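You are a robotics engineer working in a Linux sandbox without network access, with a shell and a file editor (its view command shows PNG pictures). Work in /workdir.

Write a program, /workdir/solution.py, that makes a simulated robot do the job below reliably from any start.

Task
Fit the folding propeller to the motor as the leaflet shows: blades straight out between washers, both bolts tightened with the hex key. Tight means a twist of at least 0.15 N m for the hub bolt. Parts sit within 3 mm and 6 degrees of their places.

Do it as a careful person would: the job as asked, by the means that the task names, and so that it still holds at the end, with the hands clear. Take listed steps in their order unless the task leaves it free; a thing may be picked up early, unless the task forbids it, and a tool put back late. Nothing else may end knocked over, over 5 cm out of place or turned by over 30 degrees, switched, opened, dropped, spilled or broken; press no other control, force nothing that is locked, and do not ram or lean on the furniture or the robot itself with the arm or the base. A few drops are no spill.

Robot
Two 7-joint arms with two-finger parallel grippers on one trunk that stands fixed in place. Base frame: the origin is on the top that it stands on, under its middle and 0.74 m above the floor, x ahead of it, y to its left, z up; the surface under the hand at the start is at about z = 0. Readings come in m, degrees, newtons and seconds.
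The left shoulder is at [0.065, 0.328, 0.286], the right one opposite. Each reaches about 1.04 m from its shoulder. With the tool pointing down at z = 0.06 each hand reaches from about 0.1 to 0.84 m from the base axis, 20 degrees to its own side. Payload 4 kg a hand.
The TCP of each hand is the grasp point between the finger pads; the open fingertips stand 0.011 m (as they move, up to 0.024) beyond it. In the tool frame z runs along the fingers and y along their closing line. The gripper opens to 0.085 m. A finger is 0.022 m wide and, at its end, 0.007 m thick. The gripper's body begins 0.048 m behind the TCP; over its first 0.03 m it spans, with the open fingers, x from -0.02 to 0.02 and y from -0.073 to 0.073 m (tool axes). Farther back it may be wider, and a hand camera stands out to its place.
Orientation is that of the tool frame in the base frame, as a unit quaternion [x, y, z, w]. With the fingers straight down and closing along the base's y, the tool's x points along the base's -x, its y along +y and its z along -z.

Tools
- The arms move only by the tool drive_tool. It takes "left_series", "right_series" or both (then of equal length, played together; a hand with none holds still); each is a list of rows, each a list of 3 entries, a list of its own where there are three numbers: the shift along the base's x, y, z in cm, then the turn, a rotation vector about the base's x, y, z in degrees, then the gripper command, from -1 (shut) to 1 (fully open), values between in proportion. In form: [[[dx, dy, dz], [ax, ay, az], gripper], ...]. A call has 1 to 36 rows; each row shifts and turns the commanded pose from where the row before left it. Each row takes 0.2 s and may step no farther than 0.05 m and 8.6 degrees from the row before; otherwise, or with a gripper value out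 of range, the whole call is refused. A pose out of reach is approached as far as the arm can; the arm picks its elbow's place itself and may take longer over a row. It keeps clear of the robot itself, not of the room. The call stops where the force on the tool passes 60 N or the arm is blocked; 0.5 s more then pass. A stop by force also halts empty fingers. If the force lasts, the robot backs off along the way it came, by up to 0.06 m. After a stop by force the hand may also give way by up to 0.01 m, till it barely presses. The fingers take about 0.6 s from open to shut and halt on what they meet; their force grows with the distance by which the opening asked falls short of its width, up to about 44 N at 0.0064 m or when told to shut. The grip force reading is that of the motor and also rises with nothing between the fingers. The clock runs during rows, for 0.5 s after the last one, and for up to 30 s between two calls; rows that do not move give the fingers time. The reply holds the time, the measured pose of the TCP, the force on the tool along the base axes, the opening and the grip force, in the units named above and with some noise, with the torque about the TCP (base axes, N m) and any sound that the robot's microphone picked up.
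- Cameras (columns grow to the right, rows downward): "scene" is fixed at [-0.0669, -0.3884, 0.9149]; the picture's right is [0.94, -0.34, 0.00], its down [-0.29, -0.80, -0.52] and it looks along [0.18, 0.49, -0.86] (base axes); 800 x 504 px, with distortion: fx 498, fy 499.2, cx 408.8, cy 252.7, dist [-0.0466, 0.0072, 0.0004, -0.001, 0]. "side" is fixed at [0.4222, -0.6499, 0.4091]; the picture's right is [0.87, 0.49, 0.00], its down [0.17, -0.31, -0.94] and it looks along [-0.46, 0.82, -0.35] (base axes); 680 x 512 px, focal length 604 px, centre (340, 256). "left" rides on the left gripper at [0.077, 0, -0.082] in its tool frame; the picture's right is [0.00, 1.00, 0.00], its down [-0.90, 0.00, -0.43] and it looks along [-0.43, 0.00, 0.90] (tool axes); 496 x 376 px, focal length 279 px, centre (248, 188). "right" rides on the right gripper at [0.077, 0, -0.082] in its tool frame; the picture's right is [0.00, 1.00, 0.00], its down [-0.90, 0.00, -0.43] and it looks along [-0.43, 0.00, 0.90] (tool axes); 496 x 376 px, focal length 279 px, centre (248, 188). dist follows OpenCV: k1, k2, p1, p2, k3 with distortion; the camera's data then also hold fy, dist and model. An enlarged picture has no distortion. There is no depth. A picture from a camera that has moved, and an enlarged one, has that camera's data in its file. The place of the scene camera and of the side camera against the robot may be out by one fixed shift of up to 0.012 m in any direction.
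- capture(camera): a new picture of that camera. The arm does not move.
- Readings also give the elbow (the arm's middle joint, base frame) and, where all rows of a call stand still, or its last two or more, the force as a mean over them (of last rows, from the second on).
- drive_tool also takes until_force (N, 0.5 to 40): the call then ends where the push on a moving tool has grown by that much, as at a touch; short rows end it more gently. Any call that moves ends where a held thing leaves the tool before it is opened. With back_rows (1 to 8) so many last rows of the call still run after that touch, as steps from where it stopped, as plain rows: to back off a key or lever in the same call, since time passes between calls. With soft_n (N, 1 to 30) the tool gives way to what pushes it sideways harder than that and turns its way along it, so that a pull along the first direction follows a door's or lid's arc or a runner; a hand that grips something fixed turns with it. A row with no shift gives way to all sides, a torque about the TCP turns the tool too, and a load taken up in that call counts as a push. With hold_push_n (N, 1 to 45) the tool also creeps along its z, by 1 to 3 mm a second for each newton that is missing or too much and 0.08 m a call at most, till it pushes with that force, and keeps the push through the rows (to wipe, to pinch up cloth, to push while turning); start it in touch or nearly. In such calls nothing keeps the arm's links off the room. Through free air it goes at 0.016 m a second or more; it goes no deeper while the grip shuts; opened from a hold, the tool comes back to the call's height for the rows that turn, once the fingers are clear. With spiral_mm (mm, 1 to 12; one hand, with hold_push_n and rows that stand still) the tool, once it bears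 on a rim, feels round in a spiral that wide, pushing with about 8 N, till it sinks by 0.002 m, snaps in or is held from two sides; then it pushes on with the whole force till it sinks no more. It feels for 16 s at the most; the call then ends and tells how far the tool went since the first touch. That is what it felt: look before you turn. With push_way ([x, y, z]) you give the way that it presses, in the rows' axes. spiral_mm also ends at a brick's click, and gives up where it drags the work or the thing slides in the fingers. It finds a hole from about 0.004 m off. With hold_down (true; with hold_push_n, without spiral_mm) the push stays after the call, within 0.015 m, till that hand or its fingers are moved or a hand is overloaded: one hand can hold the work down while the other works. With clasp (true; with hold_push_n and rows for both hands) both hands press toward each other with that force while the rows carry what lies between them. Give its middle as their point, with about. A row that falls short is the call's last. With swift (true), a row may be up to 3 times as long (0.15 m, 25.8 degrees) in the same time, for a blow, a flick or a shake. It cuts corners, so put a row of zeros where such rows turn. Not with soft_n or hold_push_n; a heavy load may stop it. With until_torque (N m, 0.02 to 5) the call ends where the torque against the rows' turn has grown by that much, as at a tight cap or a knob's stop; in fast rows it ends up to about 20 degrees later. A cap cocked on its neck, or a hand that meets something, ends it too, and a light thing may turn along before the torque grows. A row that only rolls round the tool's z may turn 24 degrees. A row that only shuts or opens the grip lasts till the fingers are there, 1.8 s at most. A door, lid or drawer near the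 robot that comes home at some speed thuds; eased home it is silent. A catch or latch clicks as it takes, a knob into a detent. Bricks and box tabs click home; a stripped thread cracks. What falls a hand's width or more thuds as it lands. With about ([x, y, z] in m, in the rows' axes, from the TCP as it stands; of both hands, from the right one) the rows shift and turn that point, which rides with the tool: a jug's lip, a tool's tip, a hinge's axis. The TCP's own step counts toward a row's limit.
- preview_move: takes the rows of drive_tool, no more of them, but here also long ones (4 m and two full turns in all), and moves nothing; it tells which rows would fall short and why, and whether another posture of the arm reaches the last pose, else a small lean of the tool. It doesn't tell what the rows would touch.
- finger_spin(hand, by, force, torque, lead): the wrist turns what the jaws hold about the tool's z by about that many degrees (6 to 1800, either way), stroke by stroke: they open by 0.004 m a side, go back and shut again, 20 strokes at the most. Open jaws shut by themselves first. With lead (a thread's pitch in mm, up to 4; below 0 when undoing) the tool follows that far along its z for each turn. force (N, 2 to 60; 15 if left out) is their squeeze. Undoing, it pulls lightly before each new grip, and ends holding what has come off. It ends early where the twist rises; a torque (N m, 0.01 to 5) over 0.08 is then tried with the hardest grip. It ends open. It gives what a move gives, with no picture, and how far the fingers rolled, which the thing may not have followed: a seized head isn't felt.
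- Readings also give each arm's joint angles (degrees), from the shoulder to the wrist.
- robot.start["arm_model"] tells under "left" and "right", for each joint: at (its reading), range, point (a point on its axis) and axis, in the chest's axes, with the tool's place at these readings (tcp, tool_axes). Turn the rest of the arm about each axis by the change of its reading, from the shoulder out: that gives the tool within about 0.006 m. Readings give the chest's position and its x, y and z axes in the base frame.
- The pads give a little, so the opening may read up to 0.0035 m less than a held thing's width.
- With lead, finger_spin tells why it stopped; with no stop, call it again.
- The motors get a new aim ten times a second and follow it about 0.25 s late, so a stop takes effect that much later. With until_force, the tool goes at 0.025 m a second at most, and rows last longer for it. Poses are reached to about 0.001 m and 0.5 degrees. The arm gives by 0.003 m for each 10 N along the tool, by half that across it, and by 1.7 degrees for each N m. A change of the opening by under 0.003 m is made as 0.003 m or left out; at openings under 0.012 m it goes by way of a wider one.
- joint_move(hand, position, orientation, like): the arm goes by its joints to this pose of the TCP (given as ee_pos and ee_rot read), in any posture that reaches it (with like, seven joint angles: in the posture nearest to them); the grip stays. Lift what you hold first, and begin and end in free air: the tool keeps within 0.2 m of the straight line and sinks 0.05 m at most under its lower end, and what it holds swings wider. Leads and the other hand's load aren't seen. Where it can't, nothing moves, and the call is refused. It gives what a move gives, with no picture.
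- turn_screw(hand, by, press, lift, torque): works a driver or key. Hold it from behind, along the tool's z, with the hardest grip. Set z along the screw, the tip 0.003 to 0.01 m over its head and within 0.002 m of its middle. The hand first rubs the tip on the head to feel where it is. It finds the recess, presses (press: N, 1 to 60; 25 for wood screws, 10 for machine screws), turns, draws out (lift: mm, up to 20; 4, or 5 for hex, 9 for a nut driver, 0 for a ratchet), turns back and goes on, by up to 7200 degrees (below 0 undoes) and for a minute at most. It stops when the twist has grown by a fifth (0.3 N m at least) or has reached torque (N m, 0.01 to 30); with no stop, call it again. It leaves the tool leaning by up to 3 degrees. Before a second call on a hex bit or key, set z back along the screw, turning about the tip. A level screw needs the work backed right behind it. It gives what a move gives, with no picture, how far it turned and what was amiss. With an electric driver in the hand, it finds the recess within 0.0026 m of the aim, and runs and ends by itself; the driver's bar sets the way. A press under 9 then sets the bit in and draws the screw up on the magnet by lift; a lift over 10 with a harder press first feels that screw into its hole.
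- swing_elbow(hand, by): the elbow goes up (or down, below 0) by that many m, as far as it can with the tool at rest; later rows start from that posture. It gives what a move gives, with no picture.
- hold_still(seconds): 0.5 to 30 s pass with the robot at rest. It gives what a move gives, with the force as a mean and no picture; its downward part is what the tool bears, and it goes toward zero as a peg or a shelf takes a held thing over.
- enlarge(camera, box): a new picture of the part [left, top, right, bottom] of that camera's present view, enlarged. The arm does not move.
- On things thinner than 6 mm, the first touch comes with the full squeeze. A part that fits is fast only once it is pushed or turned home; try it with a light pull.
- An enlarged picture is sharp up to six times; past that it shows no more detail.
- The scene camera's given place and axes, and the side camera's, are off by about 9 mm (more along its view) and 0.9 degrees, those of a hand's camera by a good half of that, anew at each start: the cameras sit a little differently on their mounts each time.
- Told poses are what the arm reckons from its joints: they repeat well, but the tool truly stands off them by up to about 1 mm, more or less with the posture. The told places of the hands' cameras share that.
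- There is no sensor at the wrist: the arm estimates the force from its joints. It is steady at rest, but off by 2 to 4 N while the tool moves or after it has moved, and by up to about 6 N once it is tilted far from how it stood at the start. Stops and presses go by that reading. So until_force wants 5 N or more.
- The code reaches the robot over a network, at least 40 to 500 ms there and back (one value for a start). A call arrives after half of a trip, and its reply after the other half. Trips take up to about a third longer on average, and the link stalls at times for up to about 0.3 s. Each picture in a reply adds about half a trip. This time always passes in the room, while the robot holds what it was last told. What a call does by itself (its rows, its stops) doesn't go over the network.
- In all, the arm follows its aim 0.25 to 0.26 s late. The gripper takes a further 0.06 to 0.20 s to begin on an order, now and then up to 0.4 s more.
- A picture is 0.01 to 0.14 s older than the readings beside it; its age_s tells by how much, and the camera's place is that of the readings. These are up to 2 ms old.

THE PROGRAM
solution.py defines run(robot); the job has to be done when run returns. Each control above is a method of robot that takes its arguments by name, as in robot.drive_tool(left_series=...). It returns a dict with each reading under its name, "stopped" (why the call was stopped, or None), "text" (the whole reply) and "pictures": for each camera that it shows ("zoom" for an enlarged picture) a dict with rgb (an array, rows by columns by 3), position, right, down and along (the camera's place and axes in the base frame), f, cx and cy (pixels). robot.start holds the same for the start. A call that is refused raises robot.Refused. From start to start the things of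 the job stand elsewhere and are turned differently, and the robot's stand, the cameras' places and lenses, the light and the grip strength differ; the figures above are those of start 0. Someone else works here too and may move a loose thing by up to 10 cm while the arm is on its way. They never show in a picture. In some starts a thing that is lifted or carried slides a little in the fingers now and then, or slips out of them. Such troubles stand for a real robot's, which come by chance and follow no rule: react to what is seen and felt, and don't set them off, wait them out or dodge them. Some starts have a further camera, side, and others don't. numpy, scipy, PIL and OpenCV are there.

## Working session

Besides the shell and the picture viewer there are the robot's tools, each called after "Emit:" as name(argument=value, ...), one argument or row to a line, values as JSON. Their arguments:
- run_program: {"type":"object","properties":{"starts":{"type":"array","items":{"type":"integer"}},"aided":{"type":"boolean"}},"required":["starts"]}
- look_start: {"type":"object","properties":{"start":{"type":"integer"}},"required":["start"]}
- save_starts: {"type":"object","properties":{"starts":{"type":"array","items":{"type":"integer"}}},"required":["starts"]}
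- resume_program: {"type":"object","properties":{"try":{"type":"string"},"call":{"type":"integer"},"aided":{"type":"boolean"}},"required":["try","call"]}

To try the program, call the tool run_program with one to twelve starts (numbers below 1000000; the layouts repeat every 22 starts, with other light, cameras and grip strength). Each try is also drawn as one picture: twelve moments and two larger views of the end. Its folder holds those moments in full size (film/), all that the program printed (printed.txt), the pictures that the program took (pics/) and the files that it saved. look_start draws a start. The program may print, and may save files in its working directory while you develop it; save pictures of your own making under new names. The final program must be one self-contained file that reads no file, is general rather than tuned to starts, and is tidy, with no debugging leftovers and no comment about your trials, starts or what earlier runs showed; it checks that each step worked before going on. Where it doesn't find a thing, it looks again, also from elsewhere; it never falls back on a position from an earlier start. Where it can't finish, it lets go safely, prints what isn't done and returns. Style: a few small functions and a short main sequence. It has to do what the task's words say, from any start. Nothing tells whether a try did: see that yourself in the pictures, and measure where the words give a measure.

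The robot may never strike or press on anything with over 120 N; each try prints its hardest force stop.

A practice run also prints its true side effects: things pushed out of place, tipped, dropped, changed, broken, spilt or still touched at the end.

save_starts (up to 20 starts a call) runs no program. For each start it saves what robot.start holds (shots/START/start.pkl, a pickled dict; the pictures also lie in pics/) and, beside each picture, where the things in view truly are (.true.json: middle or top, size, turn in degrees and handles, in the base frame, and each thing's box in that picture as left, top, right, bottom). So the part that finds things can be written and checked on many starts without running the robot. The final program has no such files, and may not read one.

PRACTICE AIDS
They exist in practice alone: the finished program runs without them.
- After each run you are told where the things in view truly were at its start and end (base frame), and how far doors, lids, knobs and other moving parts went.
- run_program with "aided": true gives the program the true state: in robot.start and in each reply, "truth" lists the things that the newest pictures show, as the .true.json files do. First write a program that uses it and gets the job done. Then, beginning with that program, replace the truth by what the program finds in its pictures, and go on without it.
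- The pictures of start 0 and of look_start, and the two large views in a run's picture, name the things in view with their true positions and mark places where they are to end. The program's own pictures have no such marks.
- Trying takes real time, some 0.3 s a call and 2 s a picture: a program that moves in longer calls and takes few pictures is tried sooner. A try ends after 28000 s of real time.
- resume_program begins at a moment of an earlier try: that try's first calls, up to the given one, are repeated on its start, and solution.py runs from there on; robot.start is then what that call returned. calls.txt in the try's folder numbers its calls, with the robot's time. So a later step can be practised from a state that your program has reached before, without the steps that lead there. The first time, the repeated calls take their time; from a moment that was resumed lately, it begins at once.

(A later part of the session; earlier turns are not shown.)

```bash
cd /workdir; awk -F'[][]' '$2>=315 && $2<=492' runs/066_start17/trace.txt | cut -c1-170 | sed 's/  */ /g' | grep -v "look_down_on\|inspect\|plan_drag\|STEP" | head -90
```

```text
[315] feel False short 0.2 F [-2. 0. -3.] z 66.2
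[318] #53 look_again clamp plate q0.90 n233 [-0.5 0.6 -0.1 0. 0. 0.4] TRUE-seen [0.8 0. 0.1] yaw -0.2 tilt 0.0
[318] pick bolt r m-1.1 t25 yaw105 at [144. -76. 5.] w 13 25.0
[322] #54 look_again bolt q0.96 n122 [ 1. 0.6 -0.1 0. -0. 0. ] TRUE-seen [-0.1 -0. 0.3] yaw 89.8 tilt 0.0
[325] feel False short 0.7 F [-2. -1. -0.] 
[327] gap 11.5
[327] set r m-0.7 t25 yaw-105 at [154. 223. 68.]
[334] #55 line_up clamp plate q0.90 n142 [ 0.1 -0.2 -0. -0. 0. 0.2] TRUE-seen [0.6 0.3 0.1] yaw -0.4 tilt 0.0
[335] #56 check_hold bolt q0.85 n65 [-0.3 1.1 0. -0.1 0. -0. ] TRUE-seen [-0.4 -0.8 -0.9] yaw -30.2 tilt 7.0
[337] feel True short 7.9 F [-0. -1. -1.] z 74.8
[340] #57 line_up clamp plate q0.89 n142 [ 0.1 -0.7 -0. -0. 0. -0.1] TRUE-seen [0.5 0.9 0.1] yaw -0.3 tilt 0.0
[341] #58 check_hold bolt q0.70 n69 [-0.2 -0.1 0. -0. -0.1 -0. ] TRUE-seen [ 0.4 -1.3 -1.2] yaw -30.2 tilt 10.0
[343] feel True short 8.0 F [0. 2. 1.] z 75.0
[346] feel True short 7.8 F [0. 1. 1.] z 74.8
[349] feel True short 8.0 F [0. 1. 1.] z 75.0
[352] feel True short 7.8 F [0. 2. 0.] z 74.8
[355] feel True short 8.1 F [-1. 1. -0.] z 75.1
[358] feel True short 8.1 F [-1. -0. -0.] z 75.1
[361] feel True short 8.2 F [-2. -0. 1.] z 75.1
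[364] #59 line_up clamp plate q0.88 n144 [-0.1 -0.2 -0. -0. 0. -0.3] TRUE-seen [0.6 1.1 0.1] yaw -0.1 tilt 0.0
[365] #60 check_hold bolt q0.63 n67 [ 0.2 -0.2 0. -0.1 0. -0. ] TRUE-seen [-0.6 -2.4 -0.7] yaw -31.3 tilt 17.0
[367] feel True short 8.4 F [-1. -1. -0.] z 75.3
[370] feel True short 7.7 F [-1. -0. -1.] z 74.6
[373] feel True short 7.8 F [1. 1. 1.] z 74.7
[376] feel True short 7.9 F [ 0. -0. 0.] z 74.8
[379] feel True short 7.6 F [-1. -0. 0.] z 74.4
[382] feel True short 7.3 F [-2. 0. -1.] z 74.2
[385] feel True short 6.3 F [-2. -0. -1.] z 73.2
[388] feel True short 5.8 F [-2. -1. -1.] z 72.7
[391] #61 line_up clamp plate q0.87 n150 [ 0.5 0.4 0. -0. 0. 0.1] TRUE-seen [0.2 0.7 0.1] yaw -0.2 tilt 0.0
[392] #62 check_hold bolt q0.61 n71 [ 0.3 1.6 0. 0. -0. 0. ] TRUE-seen [-1.9 -8.1 1.1] yaw -38.3 tilt 44.0
[394] feel False short 4.5 F [-1. 2. 4.] z 71.4
[397] feel False short 3.4 F [-0. -1. 3.] z 70.3
[401] #63 look_again bolt q0.63 n122 [-0.1 1.8 -0. 0. 0. -0. ] TRUE-seen [-0.9 -5.1 2.1] yaw -77.2 tilt 80.0
[401] !! in set_down : a bolt is lost
[401] search bolt [155. 222. 80.]
[405] #64 small_things bolt q0.70 n70 [-0.5 0.4 -0. 0. -0. -0.7] TRUE-seen [-0.5 -3.8 2.1] yaw 88.5 tilt 80.0
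[405] #65 small_things bolt q0.28 n74 [ 0.5 -0.4 -0. -0. -0. 0.1] TRUE-seen [ -1.2 -57. 2.1] yaw 87.7 tilt 80.0
[405] #66 stray bolt 0.68 f360 [203. 278. 11.] slant 74 head 107 TRUE-seen [-46.1 -68.7 66.2] yaw 71.3 tilt 80.0
[405] #67 stray bolt 0.50 f360 [131. 303. 15.] slant 90 head 80 TRUE-seen [ 20.9 -94. 65.5] yaw -86.5 tilt 80.0
[406] #68 stray bolt 0.30 f1342 [185. 286. 11.] slant 75 head -1 TRUE-seen [-40.4 -67. 66.2] yaw -0.8 tilt 80.0
[407] #69 stray bolt 0.31 f1342 [146. 317. 11.] slant 75 head -168 TRUE-seen [ 17.8 -96. 66.2] yaw -13.7 tilt 80.0
[408] #70 small_things bolt q0.59 n94 [-0.5 0.4 0. -0. 0. -0.7] TRUE-seen [-0.4 -3.8 2.1] yaw 88.5 tilt 80.0
[408] #71 stray bolt 0.61 f487 [153. 218. 72.] slant 92 head -96 TRUE-seen [ 1.7 11. 8.8] yaw -88.7 tilt 80.0
[409] #72 stray bolt 0.57 f1080 [153. 218. 74.] slant 91 head -95 TRUE-seen [ 1.5 10.5 6. ] yaw -85.5 tilt 80.0
[410] #73 small_things bolt q0.67 n94 [-0.5 0.5 0. -0. -0. -0.3] TRUE-seen [-0.4 -3.8 2.1] yaw 88.1 tilt 80.0
[410] #74 small_things bolt q0.21 n99 [-1.5 -0.6 -0. -0. -0. 0.1] TRUE-seen [ 0.7 -56.7 2.1] yaw 87.7 tilt 80.0
[410] #75 stray bolt 0.62 f492 [153. 217. 68.] slant 75 head -96 TRUE-seen [ 1.7 11.9 9.3] yaw -86.8 tilt 80.0
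[411] #76 stray bolt 0.53 f1080 [154. 218. 72.] slant 92 head -96 TRUE-seen [ 1.6 10.8 8.2] yaw -88.6 tilt 80.0
[412] #77 small_things bolt q0.56 n94 [-0.5 0.8 0. -0. 0. -0.1] TRUE-seen [-0.4 -4.2 2.1] yaw 87.9 tilt 80.0
[412] #78 small_things bolt q0.18 n100 [-0.6 0. -0. 0. -0. 0.1] TRUE-seen [ -0.2 -57.3 2.1] yaw 87.7 tilt 80.0
[412] #79 stray bolt 0.59 f492 [203. 276. 11.] slant 74 head 106 TRUE-seen [-45.9 -66.5 66.2] yaw 71.9 tilt 80.0
[412] #80 stray bolt 0.52 f492 [146. 191. 66.] slant 74 head 67 TRUE-seen [ 3.8 19.2 10.9] yaw -68.6 tilt 80.0
[413] #81 stray bolt 0.30 f1343 [185. 287. 11.] slant 75 head -1 TRUE-seen [-40.4 -67.5 66.2] yaw -1.4 tilt 80.0
[414] #82 stray bolt 0.51 f1088 [153. 217. 68.] slant 77 head -95 TRUE-seen [ 1.7 11.4 9.5] yaw -87.2 tilt 80.0
[415] #83 small_things bolt q0.63 n94 [-0.5 0.5 0. 0. -0. -0. ] TRUE-seen [-0.4 -3.8 2.1] yaw 87.8 tilt 80.0
[415] #84 small_things bolt q0.22 n102 [-0.4 -0.1 -0. 0. 0. -0. ] TRUE-seen [ -0.3 -57.3 2.1] yaw 87.8 tilt 80.0
[415] #85 stray bolt 0.58 f492 [203. 279. 11.] slant 74 head 106 TRUE-seen [-45.9 -68.8 66.2] yaw 71.7 tilt 80.0
[416] #86 stray bolt 0.29 f1342 [185. 286. 11.] slant 75 head -1 TRUE-seen [-40.4 -66.5 66.2] yaw -0.8 tilt 80.0
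[417] #87 small_things bolt q0.65 n94 [-0.5 0.5 0. -0. -0. 0.2] TRUE-seen [-0.4 -3.8 2.1] yaw 87.6 tilt 80.0
[417] #88 stray bolt 0.61 f490 [155. 216. 68.] slant 79 head -119 TRUE-seen [ 3.8 11.8 10.4] yaw -78.9 tilt 80.0
[417] #89 stray bolt 0.56 f490 [120. 240. 49.] slant 90 head 12 TRUE-seen [ 24. -23.2 31.5] yaw 11.5 tilt 80.0
[418] #90 stray bolt 0.50 f1080 [153. 218. 73.] slant 93 head -96 TRUE-seen [ 1.6 10.7 8. ] yaw 89.2 tilt 80.0
[419] #91 stray bolt 0.62 f1190 [121. 240. 45.] slant 75 head 13 TRUE-seen [ 23.9 -23.2 32.2] yaw -14.9 tilt 80.0
[419] found [132. 243. 48.] slant 75 TRUE-seen [ 23.9 -23.2 32.2] yaw -14.9 tilt 80.0
[425] pick bolt l m-1.7 t25 yaw180 at [ 144. -126. 5.] w 13 25.0
[435] #95 look_again bolt q0.95 n122 [ 0.3 1.5 0. -0. 0. -0. ] TRUE-seen [ 0.7 -1. 0.1] yaw -89.6 tilt 0.0
[438] feel False short -0.4 F [ 3. 1. -2.] 
[440] gap 11.5
[440] set l m-6.3 t25 yaw-105 at [155. 222. 68.]
[444] #96 line_up clamp plate q0.78 n160 [ 0.2 1.9 -0. 0. -0. 0.5] TRUE-seen [-0. -0.6 0.1] yaw -0.3 tilt 0.0
[445] #97 check_hold bolt q0.71 n70 [-0.8 -0.2 -0. 0. 0. 0. ] TRUE-seen [ 0. -0.1 -0.4] yaw -89.9 tilt 4.0
[447] feel True short 12.4 F [ 3. -0. 2.] z 84.6
[450] #98 line_up clamp plate q0.82 n137 [-0.1 -0. -0. 0. -0. 0.4] TRUE-seen [ 0.1 -0.5 0.1] yaw -0.7 tilt 0.0
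[451] #99 check_hold bolt q0.51 n78 [ 0.2 1.1 0. -0.1 0. 0. ] TRUE-seen [-0.5 -1.5 2.2] yaw 89.7 tilt 12.0
[453] feel True short 6.0 F [ 5. -1. 1.] z 68.0
[457] #100 look_again bolt q0.61 n122 [-0.9 -0.1 -0. 0. -0. -0. ] TRUE-seen [-1.4 -6.5 2.1] yaw -89.7 tilt 81.0
[457] !! in set_down : a bolt is lost
[457] search bolt [155. 224. 80.]
[464] #101 small_things bolt q0.69 n70 [-0.8 -2.2 0. 0. -0. -1.4] TRUE-seen [-1.5 -4.3 2.1] yaw 76.7 tilt 81.0
[464] #102 small_things bolt q0.28 n76 [-1.1 -0.9 -0. -0. -0. 0. ] TRUE-seen [ 4.5 -38.7 7.1] yaw 74.2 tilt 180.0
[464] #103 stray bolt 0.87 f359 [154. 252. 78.] slant 74 head -74 TRUE-seen [ 1.4 -4.7 4.3] yaw 58.9 tilt 180.0
[464] #104 stray bolt 0.51 f359 [203. 78. 15.] slant 90 head -103 TRUE-seen [-47.6 148.9 65.5] yaw 36.3 tilt 81.0
[464] #105 stray bolt 0.62 f359 [204. 275. 11.] slant 74 head 109 TRUE-seen [-42.9 -46.4 71.2] yaw 55.9 tilt 180.0
[464] #106 stray bolt 0.57 f359 [202. 395. 15.] slant 90 head 101 TRUE-seen [ -42.4 -166.4 70.5] yaw 61.0 tilt 180.0
[465] #107 stray bolt 1.02 f1024 [158. 238. 100.] slant 179 head 158 TRUE-seen [-0.4 0.4 -4.9] yaw -13.7 tilt 180.0
[465] found [158. 238. 88.] slant 179 TRUE-seen [-0.4 0.4 -4.9] yaw -13.7 tilt 180.0
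[469] drag bolt right [158. 238. 88.] [60. 0. 0.] tilt 35
[481] feel True short 6.4 F [-1. 1. -1.] 
[485] !! in fit_part : a bolt is lost
```

```bash
cd /workdir; cat dev/src/h_handling.py
```

```text
# ---------------------------------------------------------------- handling

FROM_AFAR = 5.0     # how far off a part may seem when it is seen from a lookout
ASIDE = np.array([at(*shift) for radius in (20, 40, 60) for shift in circle(radius, 0, corners=12)])
PECKS = [(0, 0)] * 2 + [tuple(p[:2]) for r, count in ((0.9, 6), (1.9, 8), (2.9, 9)) for p in circle(r, 0, corners=count)]


def close_up(arm, thing):
    """An enlarged picture of a thing, or of a blade's root."""
    points = thing.shape.points
    return arm.zoom(put(thing.pose, points[points[:, 0] < 70]), 20 if thing.shape is BOLT else 13, thing.shape)


def look_again(room, arm, thing):
    """Measures a thing anew from close by."""
    arm.jaws(LOOKING)
    shape, view, others = thing.shape, close_up(arm, thing), room.solids(but=thing)
    if shape in (WASHER, BOLT) and slant(thing.pose) > 3:
        (sure, T), least = stray_fit(view, shape, view.project(thing.middle()), others), 0.4
    else:
        hidden, doubt = [solid for solid in others if solid[:, 2].max() > thing.middle()[2]], doubt_in(shape, thing.pose)
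        rolled = BLADE_ROLLED if shape is BLADE and thing.face_up is False else at()
        guesses = [at(z=z) @ thing.pose @ rolled for z in ((0, -6, 6) if doubt[2] > 2 else (0,))]
        fit = match(view, shape, guesses, 8, doubt, hidden)
        sure, T, least = fit.quality, fit.pose @ inv(rolled), 0.75 if shape is BOLT else 0.6
    if sure < least:
        raise Lost(thing)
    thing.pose = T


def feel_down(arm, depth):
    """Lowers the hand till it, or what it holds, touches. Tells whether it did within the depth."""
    return bool(arm.move(at(z=-depth) @ arm.aim, stride=1.5, until_force=7))


def pick(room, thing, stop):
    """Takes a part up. Gives the stop at which it can be put back."""
    arm, grip, tries = stop.arm, stop.grasp, room.misses_at(thing)
    arm.jaws(LOOKING)
    travel(room, arm, stop.posture)
    room.misses.append(stop)
    with suppress(*[Lost] * (tries > 0)):       # found here a second time, it is only hidden from this side
        look_again(room, arm, thing)
    change = min((step_between(stop.pose, thing.pose @ at(yaw=spin)) for spin in thing.shape.spins), key=lambda s: norm(s[3:]))
    if norm(change[:3]) > 9 or norm(change[3:]) > 12:
        raise Trouble(f"the {thing.shape.name} has moved")
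    thing.pose = nudged(stop.pose, change)
    tool = thing.pose @ inv(grip.in_hand)
    arm.jaws(grip.opening)
    try:
        arm.move(at(z=14) @ tool)
        touched = feel_down(arm, 14 + grip.delve)
        if touched and arm.tool[2, 3] > tool[2, 3] + 2.5:
            raise Trouble(f"the hand met something above the {thing.shape.name}")
        if touched and thing.shape is WASHER:
            arm.move(at(z=-1.5) @ arm.tool)         # or the fingertips would ride up over it
        arm.jaws(*(33, 30, 27, 24) * (thing.shape is WASHER), 0)       # snapped at, a washer jumps away
        if abs(arm.gap + 1 - grip.width) > 4:
            arm.jaws(grip.opening)
            raise Lost(thing)
        arm.part, arm.in_hand, arm.least_gap, thing.step = thing, inv(arm.tool) @ thing.pose, arm.gap - 4, None
        back = stop._replace(pose=at(z=grip.drop) @ arm.held)
    finally:
        arm.move(at(z=RISE) @ tool)
    room.misses.pop()
    return back


def marks_of(base):
    return put(base.pose, np.vstack([loop for loop, _ in MARKS[base.shape].rims]))


def base_at(room, T):
    """The thing that has a seat at the pose T, or None for a plain place."""
    bases = [plate for plate in room.every(PLATE) if plate.step] + [room.the(RIG), room.the(TRAY)]
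    return next((base for base in bases if norm(marks_of(base)[:, :2] - T[:2, 3], axis=1).min() < 25), None)


def seat_on(base, T):
    """The pose T in the frame of a base, centred on the hole or post that it is meant for."""
    seat = inv(base.pose) @ T
    for centre in (loop.mean(0)[:2] for loop, _ in MARKS[base.shape].rims):
        if norm(centre - seat[:2, 3]) < 8:
            seat[:2, 3] = centre
    return seat


def free_poses(room, arm, poses):
    """Those of the poses, all close by, to which the hand can bring what it holds."""
    space = Space(room, arm, without=arm.part)
    return (T for T in poses if space.on_the_way(arm.chain.polished(arm.joints[None], T @ inv(arm.in_hand))) > 3)


def vantage(room, arm, marks, T):
    """A pose near T for the held part, at which the camera sees the marks past it."""
    view, part = arm.wide_view, arm.part

    def sight(S):
        tool = S @ inv(arm.in_hand)
        view.camera = tool @ arm.mount
        solids = [put(tool, solid) for solid in finger_solids(arm.gap)] + part.shape.placed(S) + room.solids(but=part)
        return min(view.shows(marks + (0, 0, 0.5), view.cover(solids, 1)).mean(), 0.45) - distance(S, T) / 400

    return next(free_poses(room, arm, takewhile(lambda S: S is not T, sorted([T, *(ASIDE @ T)], key=sight, reverse=True))), T)


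def check_hold(arm):
    """Measures how the part sits in the fingers."""
    shape = arm.part.shape
    lean, (slip, turn) = 0.3 if shape is BOLT else 3, (0.1, 0.01) if shape.spins is ROUND else (1, 2)
    fit = match(close_up(arm, arm.part), shape, [arm.held], 8, (3, 3, slip, lean, lean, turn))
    if fit.quality > 0.5:
        arm.in_hand = inv(arm.tool) @ fit.pose


def check_key_hold(room, arm, T):
    """The same for the key, which may have swung or slid. Its dark tip needs a place near T with plain ground behind it."""
    sight = (arm.held - arm.tool @ arm.mount)[:3, 3]
    clutter = np.vstack([put(thing.pose, thing.shape.points) for thing in room.things if thing is not arm.part])
    clutter, fits = clutter[clutter[:, 2] > 12], []
    shifts = [pose((0, 0, KEY_LONG - 12 - slip), (0, swing, 0)) @ at(z=12 - KEY_LONG)
              for slip, swing in product((0, 4, 8), np.arange(-15, 16, 1.5))]
    plainest = sorted(ASIDE @ T, key=lambda S: -norm(np.cross(clutter - S[:3, 3], sight), axis=1).min())
    for S in [*islice(free_poses(room, arm, plainest), 4), T]:
        arm.bring(S)
        fit = match(close_up(arm, arm.part), HELD_KEY, arm.held @ np.array(shifts), 8, (3, 3, 2, 3, 3, 2))
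        fits.append((fit.quality, inv(arm.tool) @ fit.pose))
        if fit.quality > 0.88:
            break
    arm.in_hand = finest([(0.7, arm.in_hand), *fits])[1]


def line_up(room, arm, base, seat):
    """Measures the held part and the base that has its seat. Gives the height at which it is clear of the base."""
    goal, marks = base.pose @ seat, marks_of(base)
    marks = marks[norm(marks[:, :2] - goal[:2, 3], axis=1) < (70 if base.shape is not TRAY else 10)]
    clear = max(marks[:, 2].max() - goal[2, 3], 0) + 4
    above = at(z=clear + 4) @ goal
    arm.bring(vantage(room, arm, marks, above))
    view = arm.zoom(marks.mean(0), np.ptp(marks[:, :2], axis=0).max() / 2 + 18)
    turn = 0.5 if base.shape is PLATE else 0.01        # the long edges of the others have shown their turn better
    fit = match(view, MARKS[base.shape], [base.pose], 6, (4, 4, 0.05, 0.01, 0.01, turn), room.solids(but=base))
    if fit.quality > 0.6:
        base.pose = fit.pose
    if arm.part.shape is KEY:
        check_key_hold(room, arm, above)
    else:
        check_hold(arm)
    return clear


def lower_onto(room, arm, goal):
    """Lowers the held part to its goal, feeling round for the seat where it catches. Gives the goal as found."""
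    base = base_at(room, goal)
    if not base:
        arm.bring(at(z=14) @ goal)
        feel_down(arm, 15)
        return goal
    seat = seat_on(base, goal)
    for attempt, peck in enumerate(PECKS):
        if attempt in (0, 1, 8, 16):
            clear = line_up(room, arm, base, seat)
        above = at(*peck, clear) @ base.pose @ seat
        arm.bring(above)
        feel_down(arm, clear + 1)
        if arm.held[2, 3] < goal[2, 3] + max(1.8, 0.4 * (clear - 4)):
            return base.pose @ seat
        arm.bring(above)
    raise Trouble(f"the {arm.part.shape.name} does not go onto its seat")


def set_down(room, stop):
    arm, part = stop.arm, stop.arm.part
    travel(room, arm, stop.posture)
    height, goal = arm.tool[2, 3], stop.pose
    try:
        with suppress(Lost):        # it may have dropped into its seat
            goal = lower_onto(room, arm, goal)
            for T in way_on(part.shape, goal, stop.grasp)[0]:
                arm.move(T)
        part.pose, arm.part = at(z=-stop.grasp.drop) @ goal, None
        arm.jaws(stop.grasp.opening)
        for T in way_on(part.shape, goal, stop.grasp)[1]:
            arm.move(T)
    finally:
        arm.rise_to(height)
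    if not part.face_up:
        raise Lost(part)        # it has to be looked at from all sides
    look_again(room, arm, part)


def let_go(arm):
    """Lowers what a hand holds till it rests, wherever that is, and opens. Gives the thing."""
    part, arm.part, height = arm.part, None, arm.tool[2, 3]
    arm.move(at(z=-height) @ arm.tool, stride=20, until_force=7)
    arm.jaws(arm.gap + 12)
    arm.rise_to(height)
    return part


def carry(room, thing, move):
    """Takes a part from one stop to another. If it can't be set down there, it goes back."""
    back = pick(room, thing, move.first)
    try:
        set_down(room, move.second)
    except Trouble:
        if back.arm.part:
            set_down(room, back)
        raise


def drag(room, thing):
    """Presses the shut fingertips on a part that can't be grasped where it is, and draws it into the open."""
    arm, posture, tool, shift = plan_drag(room, thing)
    outside = at(*shift[:2], 6) @ tool
    arm.jaws(0)
    travel(room, arm, posture)
    arm.move(outside)
    if not arm.move(at(z=6) @ tool, stride=5, until_force=12):
        feel_down(arm, 18)
        arm.move(at(z=-1.5) @ arm.tool)
        arm.move(at(*shift) @ arm.aim, stride=5, until_force=20)
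    arm.move(outside)
    arm.rise_to(tool[2, 3] + RISE)
    thing.pose = at(*shift) @ thing.pose
    raise Lost(thing)


def straighten(room, blade, goal):
    """Turns a blade that is on its post, but off its rest, back onto it. That undoes any tightening."""
    arm, posture, (_, first, *swing, above) = plan_swing(room, blade, goal)
    arm.jaws(60)
    travel(room, arm, posture)
    if not arm.move(first, stride=5, until_force=7):
        arm.jaws(50, 45, 40, 0)
        for T in swing:
            arm.move(T, stride=5, until_force=15)
        arm.jaws(60)
    arm.rise_to(above[2, 3])
    for bolt in room.every(BOLT):
        bolt.tight = False
    blade.pose = goal
    look_down_on(room, blade)


def next_places(room, thing, goal):
    """Where a part may go next: to its goal, or to where it is stood up, turned over or looked at first."""
    if thing.is_fallen() and thing.shape is KEY:
        return [goal @ at(yaw=yaw) for yaw in range(0, 180, 30)]
    if thing.is_fallen():
        sleeves = [room.the(TRAY).pose @ T for T in SLEEVES]
        return [T for T in sleeves if all(distance(T, bolt.pose) > 5 for bolt in room.every(BOLT))]
    if thing.face_up:
        return [goal]
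    return [T if thing.face_up is None else on_end(thing.shape, T) for T in resting_places(room, thing)]


def check_seat(room, thing, step, slack=2.5):
    """Marks a part as fitted if it was last seen in the step's seat, to within the slack. Tells whether it was."""
    goal = room.the(step.base).pose @ step.seat
    turn = min(norm(step_between(goal, thing.pose @ at(yaw=spin))[3:]) for spin in thing.shape.spins)
    askew = {BLADE: min(1.2 + room.setbacks / 3, 2.5), PLATE: 3}.get(thing.shape, 10)
    if distance(goal, thing.pose) < slack + 1.5 * (thing.shape is KEY) and turn < askew:
        thing.step = step.number
    return thing.step == step.number


def is_in_the_way(room, thing):
    """Whether a part lies on the motor's stand."""
    x, y, _ = put(inv(room.the(RIG).pose) @ thing.pose, thing.shape.points).T
    return ((abs(x) < 200) & (abs(y) < 52)).any()


def fit_part(room, step):
    """Moves a loose part to its seat, or a step toward it. One that has fallen on the motor comes first."""
    goal = room.the(step.base).pose @ step.seat
    loose = sorted((thing for thing in room.every(step.shape) if not thing.step),
                   key=lambda thing: distance(thing.pose, goal) + 30 * slant(thing.pose))
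    loose = [thing for thing in loose if is_in_the_way(room, thing) and room.setbacks < 8] or loose
    if check_seat(room, loose[0], step):
        return
    for blade in (thing for thing in loose if thing.shape is BLADE and distance(thing.pose, goal) < 8):
        straighten(room, blade, goal)
        check_seat(room, blade, step, FROM_AFAR)
        return
    for thing in loose:
        stubborn = room.misses_at(thing) > 3 and DICE.random() < 0.5
        if not stubborn and not room.is_under_blade(thing) and (move := plan_move(room, thing, next_places(room, thing, goal))):
            carry(room, thing, move)
            check_seat(room, thing, step)
            return
    if step.shape in LYING and not loose[-1].is_fallen():
        raise Trouble(f"neither arm can bring a {step.shape.name} to its place")
    drag(room, loose[-1])
```

```bash
cd /workdir; cat dev/ov.py; python3 dev/ov.py 066_start17 56 58 60 62 97 99; cat dev/src/c_pictures.py | sed -n 60,191p
```

```text
import sys,glob,lib
run=glob.glob('/workdir/runs/'+sys.argv[1])[0]
fs=[glob.glob(run+'/dbg/%03d_*.jpg'%int(n))[0] for n in sys.argv[2:]]
lib.mont(fs,3 if len(fs)>4 else 2,size=(660,500))
    """For each pixel, how much redder than blue it is, and how much greener than red."""
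    red, green, blue = cv2.split(cv2.medianBlur(np.float32(rgb), 5) + 5)
    return np.dstack([(red - blue) / (red + blue), (green - red) / (green + red)])


def cream_first(rgb, grey):
    """Dims all in a picture that lacks the cream tint by which a washer differs from bright metal. grey: the camera's own tints."""
    warm, green = np.moveaxis(tints(rgb) - grey, 2, 0)
    cream = np.interp(warm, (0.02, 0.055, 0.15, 0.2), (0, 1, 1, 0)) * np.interp(green, (-0.09, -0.06, 0.02, 0.05), (0, 1, 1, 0))
    return np.uint8(rgb * (0.4 + 0.6 * cream * (rgb.max(2) > 60))[..., None])


def along_loop(view, T, loop, polarity):
    """Rows of point, outward direction in the picture and polarity, every few pixels round a loop."""
    pixels = view.project(put(T, loop)).clip(-3000, 3000)
    sides = np.roll(pixels, -1, 0) - pixels
    lengths = norm(sides, axis=1) + 1e-9
    ends = np.cumsum(lengths)
    marks = np.arange(0.5, ends[-1], np.clip(ends[-1] / 60, 2, 5))
    i = np.searchsorted(ends, marks)
    share = 1 - (ends[i] - marks) / lengths[i]
    points = loop[i] + share[:, None] * (np.roll(loop, -1, 0)[i] - loop[i])
    way = np.sign(np.sum(pixels[:, 0] * sides[:, 1] - pixels[:, 1] * sides[:, 0]))
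    return np.c_[points, way * sides[i, ::-1] * (1, -1) / lengths[i, None], np.full(len(i), polarity)]


def model_edges(view, shape, T, mask):
    """The edges of a shape at pose T that the view should show."""
    facing = not shape.solids or T[:3, 2] @ (view.camera[:3, 3] - T[:3, 3]) > 0.25 * distance(view.camera, T)
    rows = [along_loop(view, T, loop, polarity) for loop, polarity in shape.rims if facing]
    hulls = [view.project(put(T, solid)).astype(np.float32) for solid, _ in shape.outlined]
    whole = view.cover(shape.placed(T), 0) if hulls else None
    for (solid, polarity), pixels in zip(shape.outlined, hulls):
        edge = along_loop(view, T, solid[cv2.convexHull(pixels, returnPoints=False)[:, 0]], polarity)
        if len(edge):
            beyond = view.project(put(T, edge[:, :3])) + 3 * edge[:, 3:5]
            rows.append(edge[view.sample(whole, beyond[None])[0] == 0])
    rows = np.vstack(rows + [np.zeros((0, 6))])
    return rows[view.shows(put(T, rows[:, :3]), mask)]


def contrast(change, polarity):
    """Edge strength from the colour change outward, counting only the right sense."""
    return norm(change, axis=-1) * (polarity * change.sum(-1) <= 0)


def nearest_edges(view, pixels, rows, span):
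    """For each model point, the offset to the likeliest edge within span pixels, and its strength."""
    steps = np.arange(-span - 1.5, span + 1.6, 0.5)
    profile = view.sample(view.smooth, pixels[:, None] + steps[:, None] * rows[:, None, 3:5])
    power = contrast(profile[:, 4:] - profile[:, :-4], rows[:, 5:]) / 2
    left, middle, right, steps = power[:, :-2], power[:, 1:-1], power[:, 2:], steps[3:-3]
    peak = (middle >= left) & (middle > right)
    best = np.argmax(peak * np.sqrt(middle) * np.exp(-0.5 * (steps / span) ** 2), 1)
    a, b, c, is_peak = (v[np.arange(len(best)), best] for v in (left, middle, right, peak))
    return steps[best] + 0.25 * (a - c) / np.minimum(a - 2 * b + c, -1e-6), b * is_peak


def slide(view, shape, T, mask, reach):
    """Slides a shape over the picture by up to reach mm. Gives its best score and pose."""
    rows = model_edges(view, shape, T, mask)
    if len(rows) < 12:
        return 0.0, T
    rows = rows[::len(rows) // 90 + 1]
    middle = put(T, rows[:, :3]).mean(0)
    span = reach * view.scale(middle)
    stride = max(1.0, span / 16)
    steps = np.arange(-int(span / stride), int(span / stride) + 1) * stride
    shifts = np.array(list(product(steps, steps)))
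    pixels, across = view.project(put(T, rows[:, :3])) + shifts[:, None], rows[:, 3:5] * max(1.2, 0.75 * stride)
    change = view.sample(view.smooth, pixels + across) - view.sample(view.smooth, pixels - across)
    power = contrast(change, rows[:, 5])
    scores = (power / (power + 25)).mean(1) * (1 - 0.15 * (norm(shifts, axis=1) / max(span, 1)) ** 2)
    best = np.argmax(scores)
    ray = middle - view.camera[:3, 3]
    sideways = view.camera[:3, :2] @ shifts[best] / view.scale(middle)
    if ray[2] < -0.5 * norm(ray):
        sideways -= ray * sideways[2] / ray[2]
    return scores[best], at(*sideways) @ T


def refine(sights, shape, T, doubt):
    """Pulls a pose onto the edges in one or more views, each with its mask. doubt: its uncertainty, as a step."""
    def offsets(s):
        return np.hstack([(view.project(put(nudged(T, s), rows[:, :3])) * rows[:, 3:5]).sum(1) for view, rows in edges])

    step, stiffness = np.zeros(6), np.diag(1 / np.square(doubt))
    for span in (6, 3, 2, None):
        S = nudged(T, step)
        edges = [(view, rows) for view, mask in sights if len(rows := model_edges(view, shape, S, mask)) >= 12]
        if not edges:
            return Fit(T, 0.0, 0)
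        found, power = np.hstack([nearest_edges(view, view.project(put(S, rows[:, :3])), rows, span or 3) for view, rows in edges])
        if span is None:
            near = abs(found) < np.clip(0.3 * edges[0][0].scale(T[:3, 3]), 1.3, 2.5)
            return Fit(S, np.mean(near & (power > 2.5)), len(found))
        wanted = offsets(step) + found
        for _ in range(5):
            error = offsets(step) - wanted
            slope = np.stack([(offsets(step + d) - wanted - error) / 0.01 for d in 0.01 * np.eye(6)], 1)
            weight = power / (power + 6) / (1 + (error / (0.25 * span)) ** 2) * min(1, 60 / len(found)) * 2
            step = step - np.linalg.solve(slope.T * weight @ slope + stiffness,
                                          slope.T * weight @ error + stiffness @ step)


def match(view, shape, guesses, reach, doubt, hidden=()):
    """The best fit of a shape within reach mm of any of the guessed poses."""
    mask = view.cover([*view.hand, *hidden])
    fits = (refine([(view, mask)], shape, slide(view, shape, T, mask, reach)[1], doubt) for T in guesses)
    return max(fits, key=lambda fit: fit.quality * min(fit.seen, 130))


def agreement(views, shape, poses):
    """For each of many poses, how well the colours in the views agree with the shape's paint."""
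    shares, masks = [], [view.cover(view.hand, 5) for view in views]
    for colour, marks in shape.paint:
        points = marks @ poses[:, :3, :3].transpose(0, 2, 1) + poses[:, None, :3, 3]
        seen = np.array([view.shows(points, mask) for view, mask in zip(views, masks)])
        right = np.array([view.sample(view.colours[colour], view.project(points)) for view in views])
        shares.append((seen * right).sum((0, 2)) / np.maximum(seen.sum((0, 2)), 0.5 * len(marks)))
    return np.mean(shares, 0)


def best_painted(views, shape, poses, spread):
    """The pose near any of the given ones, within a step of about the spread, that agrees best with the colours."""
    for scale in (1, 0.5, 0.25, 0.1):
        best = np.array(poses)[np.argsort(agreement(views, shape, np.array(poses)))[-20:]]
        poses = [nudged(T, DICE.normal(0, scale, 6) * spread) for T in best for _ in range(20)] + list(best)
    scores = agreement(views, shape, np.array(poses))
    return scores.max(), poses[np.argmax(scores)]
```

View /tmp/a.png

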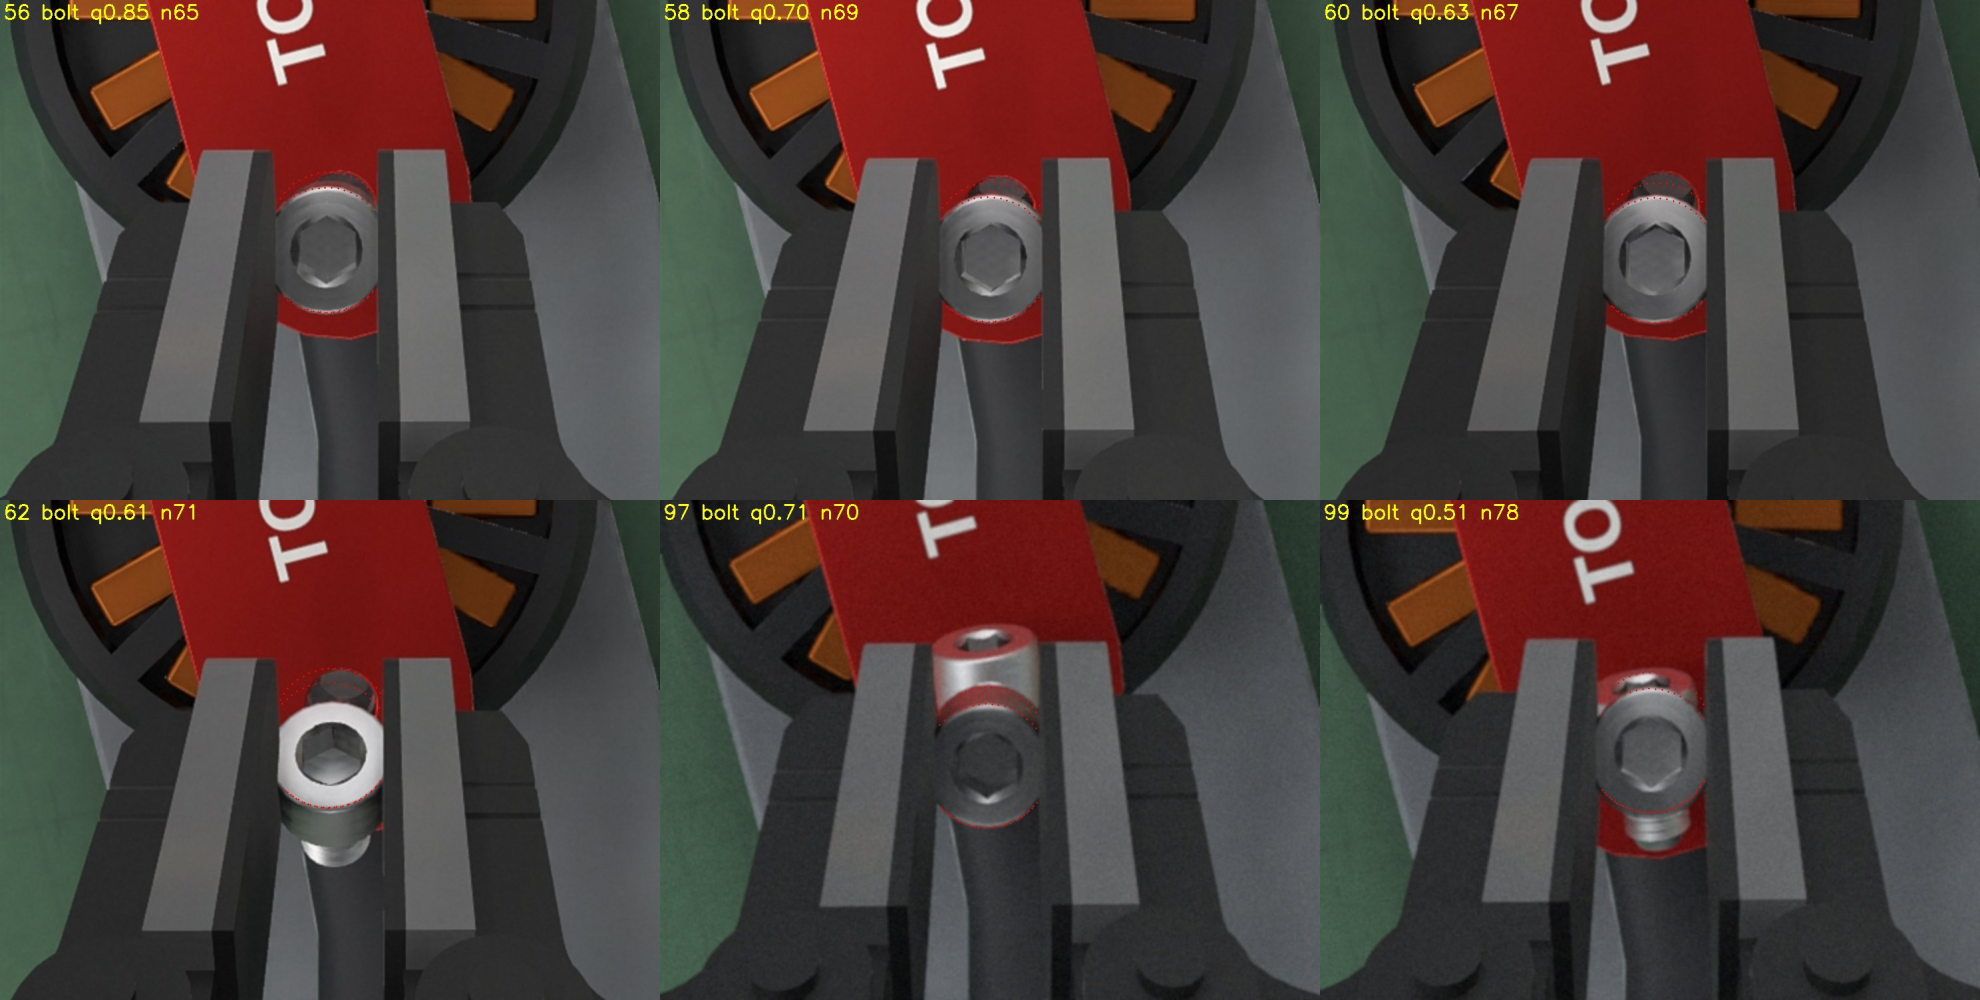

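```bash
cd /workdir; cat dev/src/b_shapes.py | sed -n 1,159p
```

```text
# ---------------------------------------------------------------- shapes

POST = 27.0         # from the motor's axis to each post
REST = 177.0        # from the motor's axis to each blade rest
BAR_TOP, POST_TOP, RIG_TOP = 52.0, 70.3, 8.0
TRAY_TOP, SLEEVE_TOP, TUBE_TOP = 5.0, 12.5, 45.0
WASHER_THICK, ROOT_THICK, PLATE_THICK = 2.5, 10.0, 8.0
SHANK, BOLT_LONG, PITCH = 12.0, 20.0, 1.25
BLADE_LONG, KEY_LONG = 234.5, 122.0
PEGS = [at(x, y, 15.0) for x in (-103, -150) for y in (-25, 25)]     # in the tray's frame
SLEEVES = [at(-60, y, TRAY_TOP) for y in (-25, 25)]
HOLES = [at(x, 0, 1) for x in (POST, -POST)]                         # in the clamp plate's frame


class Shape:
    """A rigid thing, as convex solids, and the edges and colours by which a picture shows it.

    rims: closed edges, each with 1 if it is brighter inside, -1 if darker, 0 if either.
    outlined: the solids whose silhouette counts as an edge too, each with the same kind of number.
    paint: pairs of a colour and points that show it. A search begins from the first colour.
    spins: the turns about z that leave the thing looking the same.
    """

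    def __init__(self, name, solids=(), rims=(), outlined=(), paint=(), spins=(0,), spacing=3.0):
        self.name, self.solids, self.rims, self.outlined = name, solids, rims, outlined
        self.paint, self.spins = paint, spins
        self.boxes = bounds(solids) if solids else None
        self.points = np.vstack([skin(s, spacing) for s in solids]) if solids else None

    def placed(self, T):
        return [put(T, s) for s in self.solids]


def blade_solids():
    """The root ring, then the airfoil between stations of x, half chord, half thickness, twist and height."""
    stations = [(13, 10.7, 3, 0, 6), (35, 12.1, 2.7, 7, 6), (60, 20, 2.5, 17, 6.3), (90, 22, 2.2, 15, 6),
                (130, 20, 1.9, 11, 5.3), (170, 16.6, 1.5, 8, 4.6), (207, 12.2, 1.2, 4, 4.2),
                (227.5, 8, 1, 3, 4), (234.5, 3.3, 0.8, 3, 4)]
    cuts = [put(pose((x, 0, z), (twist, 0, 0)), circle(1, 0, corners=12)[:, ::-1] * (0, chord, thick))
            for x, chord, thick, twist, z in stations]
    return [rod(16, 0, ROOT_THICK)] + [np.vstack(pair) for pair in zip(cuts, cuts[1:])]


def rig_solids():
    """The base plate, the motor with its bar and posts, and the blade rests with their lips."""
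    motor = [block((-200, 200), (-52, 52), (RIG_TOP - 1, RIG_TOP)), rod(46, RIG_TOP, 42),
             block((-8, 8), (-54, 54), (RIG_TOP, 30))]
    bar = [prism(oval(BAR_TOP), 42)] + [rod(6.5, BAR_TOP, POST_TOP, x) for x in (-POST, POST)]
    rests = [block((x - 8, x + 8), (-26, 26), (RIG_TOP, 54)) for x in (-REST, REST)]
    lips = [block((x - 8, x + 8), (y - 2, y + 2), (54, 60)) for x in (-REST, REST) for y in (-24, 24)]
    return motor + bar + rests + lips


def tray_solids():
    """The base plate, the key's tube, the washers' pegs and the bolts' sleeves."""
    pegs = [rod(6.5, TRAY_TOP, 18, *T[:2, 3]) for T in PEGS]
    sleeves = [rod(6.5, TRAY_TOP, SLEEVE_TOP, *T[:2, 3]) for T in SLEEVES]
    return [block((-180, 30), (-51.8, 51.8), (TRAY_TOP - 1, TRAY_TOP)), rod(6.5, TRAY_TOP, TUBE_TOP)] + pegs + sleeves


def frame(xs, ys, z):
    return block(xs, ys, (z,))[[0, 1, 3, 2]]


def leaflet_face(heights, ys):
    return np.array([(0.7 * z, y, z) for z in heights for y in ys], float)


ROUND = tuple(range(0, 360, 15))
BOLT_SOLIDS = [rod(6.5, SHANK, BOLT_LONG), np.vstack([rod(3.7, 1.8, SHANK), circle(2.2, 0)])]
KEY_SOLIDS = [rounded(block((-35, 35), (-4, 4), (KEY_LONG - 13, KEY_LONG - 5)), 5), prism(circle(3.46, KEY_LONG - 18, corners=6), 0)]
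ALONG = np.linspace(-1, 1, 9)
BOLT_LYING = pose((-BOLT_LONG / 2, 0, 6.5), (0, 90, 0))             # on its side, the head toward +x
BOLT_TIPPED = pose((-9.6, 0, 3.1), (0, 74.5, 0))                    # the same, with the tip on the ground
BLADE_ROLLED = pose((0, 0, 2.2), (-12.5, 2.5, 0))                   # how a blade seems to rest when it lies upside down
KEY_LYING = pose((-85, 0, 3.0), (0, 87, 0)) @ at(yaw=90)            # the same, with the handle flat

WASHER = Shape("washer", [rod(15, 0, WASHER_THICK)], spins=ROUND,
               rims=[(circle(15, WASHER_THICK), 1), (circle(7, WASHER_THICK), -1)],
               paint=[("light", circle(11, WASHER_THICK)), ("shade", circle(18, 0))])
BLADE = Shape("blade", blade_solids(), outlined=[(solid, 0) for solid in blade_solids()[1:]], spacing=4,
              rims=[(circle(6.9, ROOT_THICK), 0), (circle(16, ROOT_THICK), 0)],
              paint=[("orange", block((209, 216, 223), (-4, 4), (5,))), ("dark", circle(11, ROOT_THICK, corners=8)),
                     ("dark", block(120 + 75 * ALONG, (-9, 0, 9), (6,)))])
PLATE = Shape("clamp plate", [prism(oval(PLATE_THICK), 0)], spins=(0, 180),
              rims=[(oval(PLATE_THICK), 0)] + [(circle(4.3, PLATE_THICK, x), 0) for x in (-POST, POST)],
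              paint=[("red", block(34 * ALONG, (-10, 10), (PLATE_THICK,))), ("red", block((-39, 39), (-3, 3), (PLATE_THICK,)))])
BOLT = Shape("bolt", BOLT_SOLIDS, outlined=[(solid, 1) for solid in BOLT_SOLIDS], spins=ROUND, spacing=2,
             rims=[(circle(6.45, BOLT_LONG), 0)],
             paint=[("light", np.vstack([block((0,), (-4, 0, 4), (14, 16, 18)), block((0,), (-2, 0, 2), (3, 6, 9))])),
                    ("shade", np.vstack([block((0,), (-8.5, 8.5), (13, 16, 19)), block((0,), (-6, 6), (3, 6, 9))]))])
KEY = Shape("hex key", KEY_SOLIDS, outlined=list(zip(KEY_SOLIDS, (0, -1))), spins=(0, 180),
            paint=[("blue", block(35 * ALONG, (-4, 4), (KEY_LONG - 3,)))])
RIG = Shape("motor", rig_solids(), spacing=4,
            rims=[(frame((-200, 200), (-52, 52), RIG_TOP), 0), (oval(BAR_TOP), 1)],
            paint=[("yellow", block((x - 4, x + 4), 20 * ALONG, (54,))) for x in (-REST, REST)])
TRAY = Shape("tray", tray_solids(), rims=[(frame((-180, 30), (-51.8, 51.8), TRAY_TOP), 0)],
             paint=[("blue", block((-3, 3), (-3, 3), (TRAY_TOP + KEY_LONG - 3,))),
                    ("grey", block(-95 + 75 * ALONG, (-44, 0, 44), (TRAY_TOP,))),
                    ("green", block(-95 + 75 * ALONG, (-58, 58), (0,))),
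                    ("grey", block((-176,), 8 * ALONG, (TRAY_TOP,))), ("green", block((-186,), 8 * ALONG, (0,)))])
LEAFLET = Shape("leaflet", [np.vstack([leaflet_face((0, 265), (-210, 210)), block((185,), (-210, 210), (0,))])], spacing=20,
                paint=[("grey", leaflet_face((3, 10, 25, 50), np.linspace(-206, 206, 22))),
                       ("grey", leaflet_face((4, 10, 20, 40, 70, 100), (-206, -190, 190, 206))),
                       ("green", block((-4, -12, -30), np.linspace(-206, 206, 22), (0,))),
                       ("green", block((-2, 3), (-260, -230, -214, 214, 230, 260), (0,)))])

BLANK_FACE = Shape("underside", paint=[("red", block(12 * ALONG, 3.5 * ALONG, (PLATE_THICK,)))])     # where the plate says TOP
HEAD = Shape("bolt head", rims=[(circle(6.4, 0), 1)])
HELD_KEY = Shape("held key", KEY_SOLIDS, outlined=KEY.outlined + [(prism(circle(3.46, 5, corners=6), 0), -1)] * 3)  # tip weighs most
FALLEN_KEY = Shape("fallen key", KEY.placed(KEY_LYING), outlined=list(zip(KEY.placed(KEY_LYING), (0, -1))),
                   paint=[("blue", put(KEY_LYING, block(35 * ALONG, (6,), (KEY_LONG - 13, KEY_LONG - 5)))),
                          ("dark", put(KEY_LYING, block((0,), (0,), 50 + 45 * ALONG)))])

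LYING = {BOLT: BOLT_LYING, KEY: KEY_LYING}      # things that are used upright
COUNT = {RIG: 1, TRAY: 1, KEY: 1, LEAFLET: 1, BLADE: 2, PLATE: 1, WASHER: 4, BOLT: 2}
MARKS = {       # what shows, from close by, where the seats on a thing are
    PLATE: PLATE,
    RIG: Shape("posts", rims=[(circle(4.7, POST_TOP, x), -1) for x in (-POST, POST)]),
    TRAY: Shape("bores", rims=[(circle(3.7, SLEEVE_TOP, *T[:2, 3]), -1) for T in SLEEVES] + [(circle(4.1, TUBE_TOP), -1)])}


def finger_reach(gap):
    """How far the fingertips stand beyond the TCP."""
    return np.interp(gap, (0, 21, 30, 42.4, 64.5, 85.3), (24, 24, 23.5, 22.3, 18, 11))


def finger_solids(gap):
    """Pads, finger backs and lower links, in the tool's frame."""
    g, tip = gap / 2, finger_reach(gap)
    sizes = [(11, 6.5, 38, 0), (8, 13, 45, 6), (14, 31, 62, 39)]
    return [block((-x, x), (side * g, side * (g + thick)), (tip - back, tip - front))
            for x, thick, back, front in sizes for side in (-1, 1)]


def hand_boxes(gap):
    """The whole hand up to the wrist, in the tool's frame."""
    tip, wide = finger_reach(gap), 61 + 0.14 * gap
    waist = (gap / 2 + 31 + wide) / 2
    body = [block((-19, 19), (-waist, waist), (tip - 76, tip - 60)), block((-8, 8), (-wide, wide), (-92, tip - 74)),
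            block((-19, 19), (-42, 42), (-100, -48)), block((-53, -30), (-16, 16), (-120, -81)),
            block((37, 97), (-14, 14), (-118, -82)), block((30, 79), (-44, 44), (-168, -134))]
    tubes = [(0, 0, -195, 0, 0, 65, 38), (0, 0, -295, 0, 0, 15, 46)]
    return np.vstack([bounds(finger_solids(gap) + body), tubes])


def pad_marks(gap):
    """The light flanks of both pads, as the hand's camera sees them."""
    tip = finger_reach(gap) - 3.8
    flanks = [block((11,), (s * (gap / 2 + 1.37), s * (gap / 2 + 6.38)), (tip - 33.8, tip)) for s in (-1, 1)]
    return Shape("fingers", rims=[(flank[[0, 1, 3, 2]], 0) for flank in flanks])


MAST = np.vstack([beads((0, 0, -10), (0, 0, 15), 50), beads((0, 0, 50), (0, 0, 80), 42),
                  beads((-110, -18, 100), (55, -18, 100), 15), beads((-110, 18, 100), (55, 18, 100), 15),
                  beads((-10, 0, 110), (-170, 0, 730), 23), beads((-170, 0, 730), (-170, 0, 850), 25),
                  beads((-130, -60, 880), (-130, 60, 880), 90)])
```

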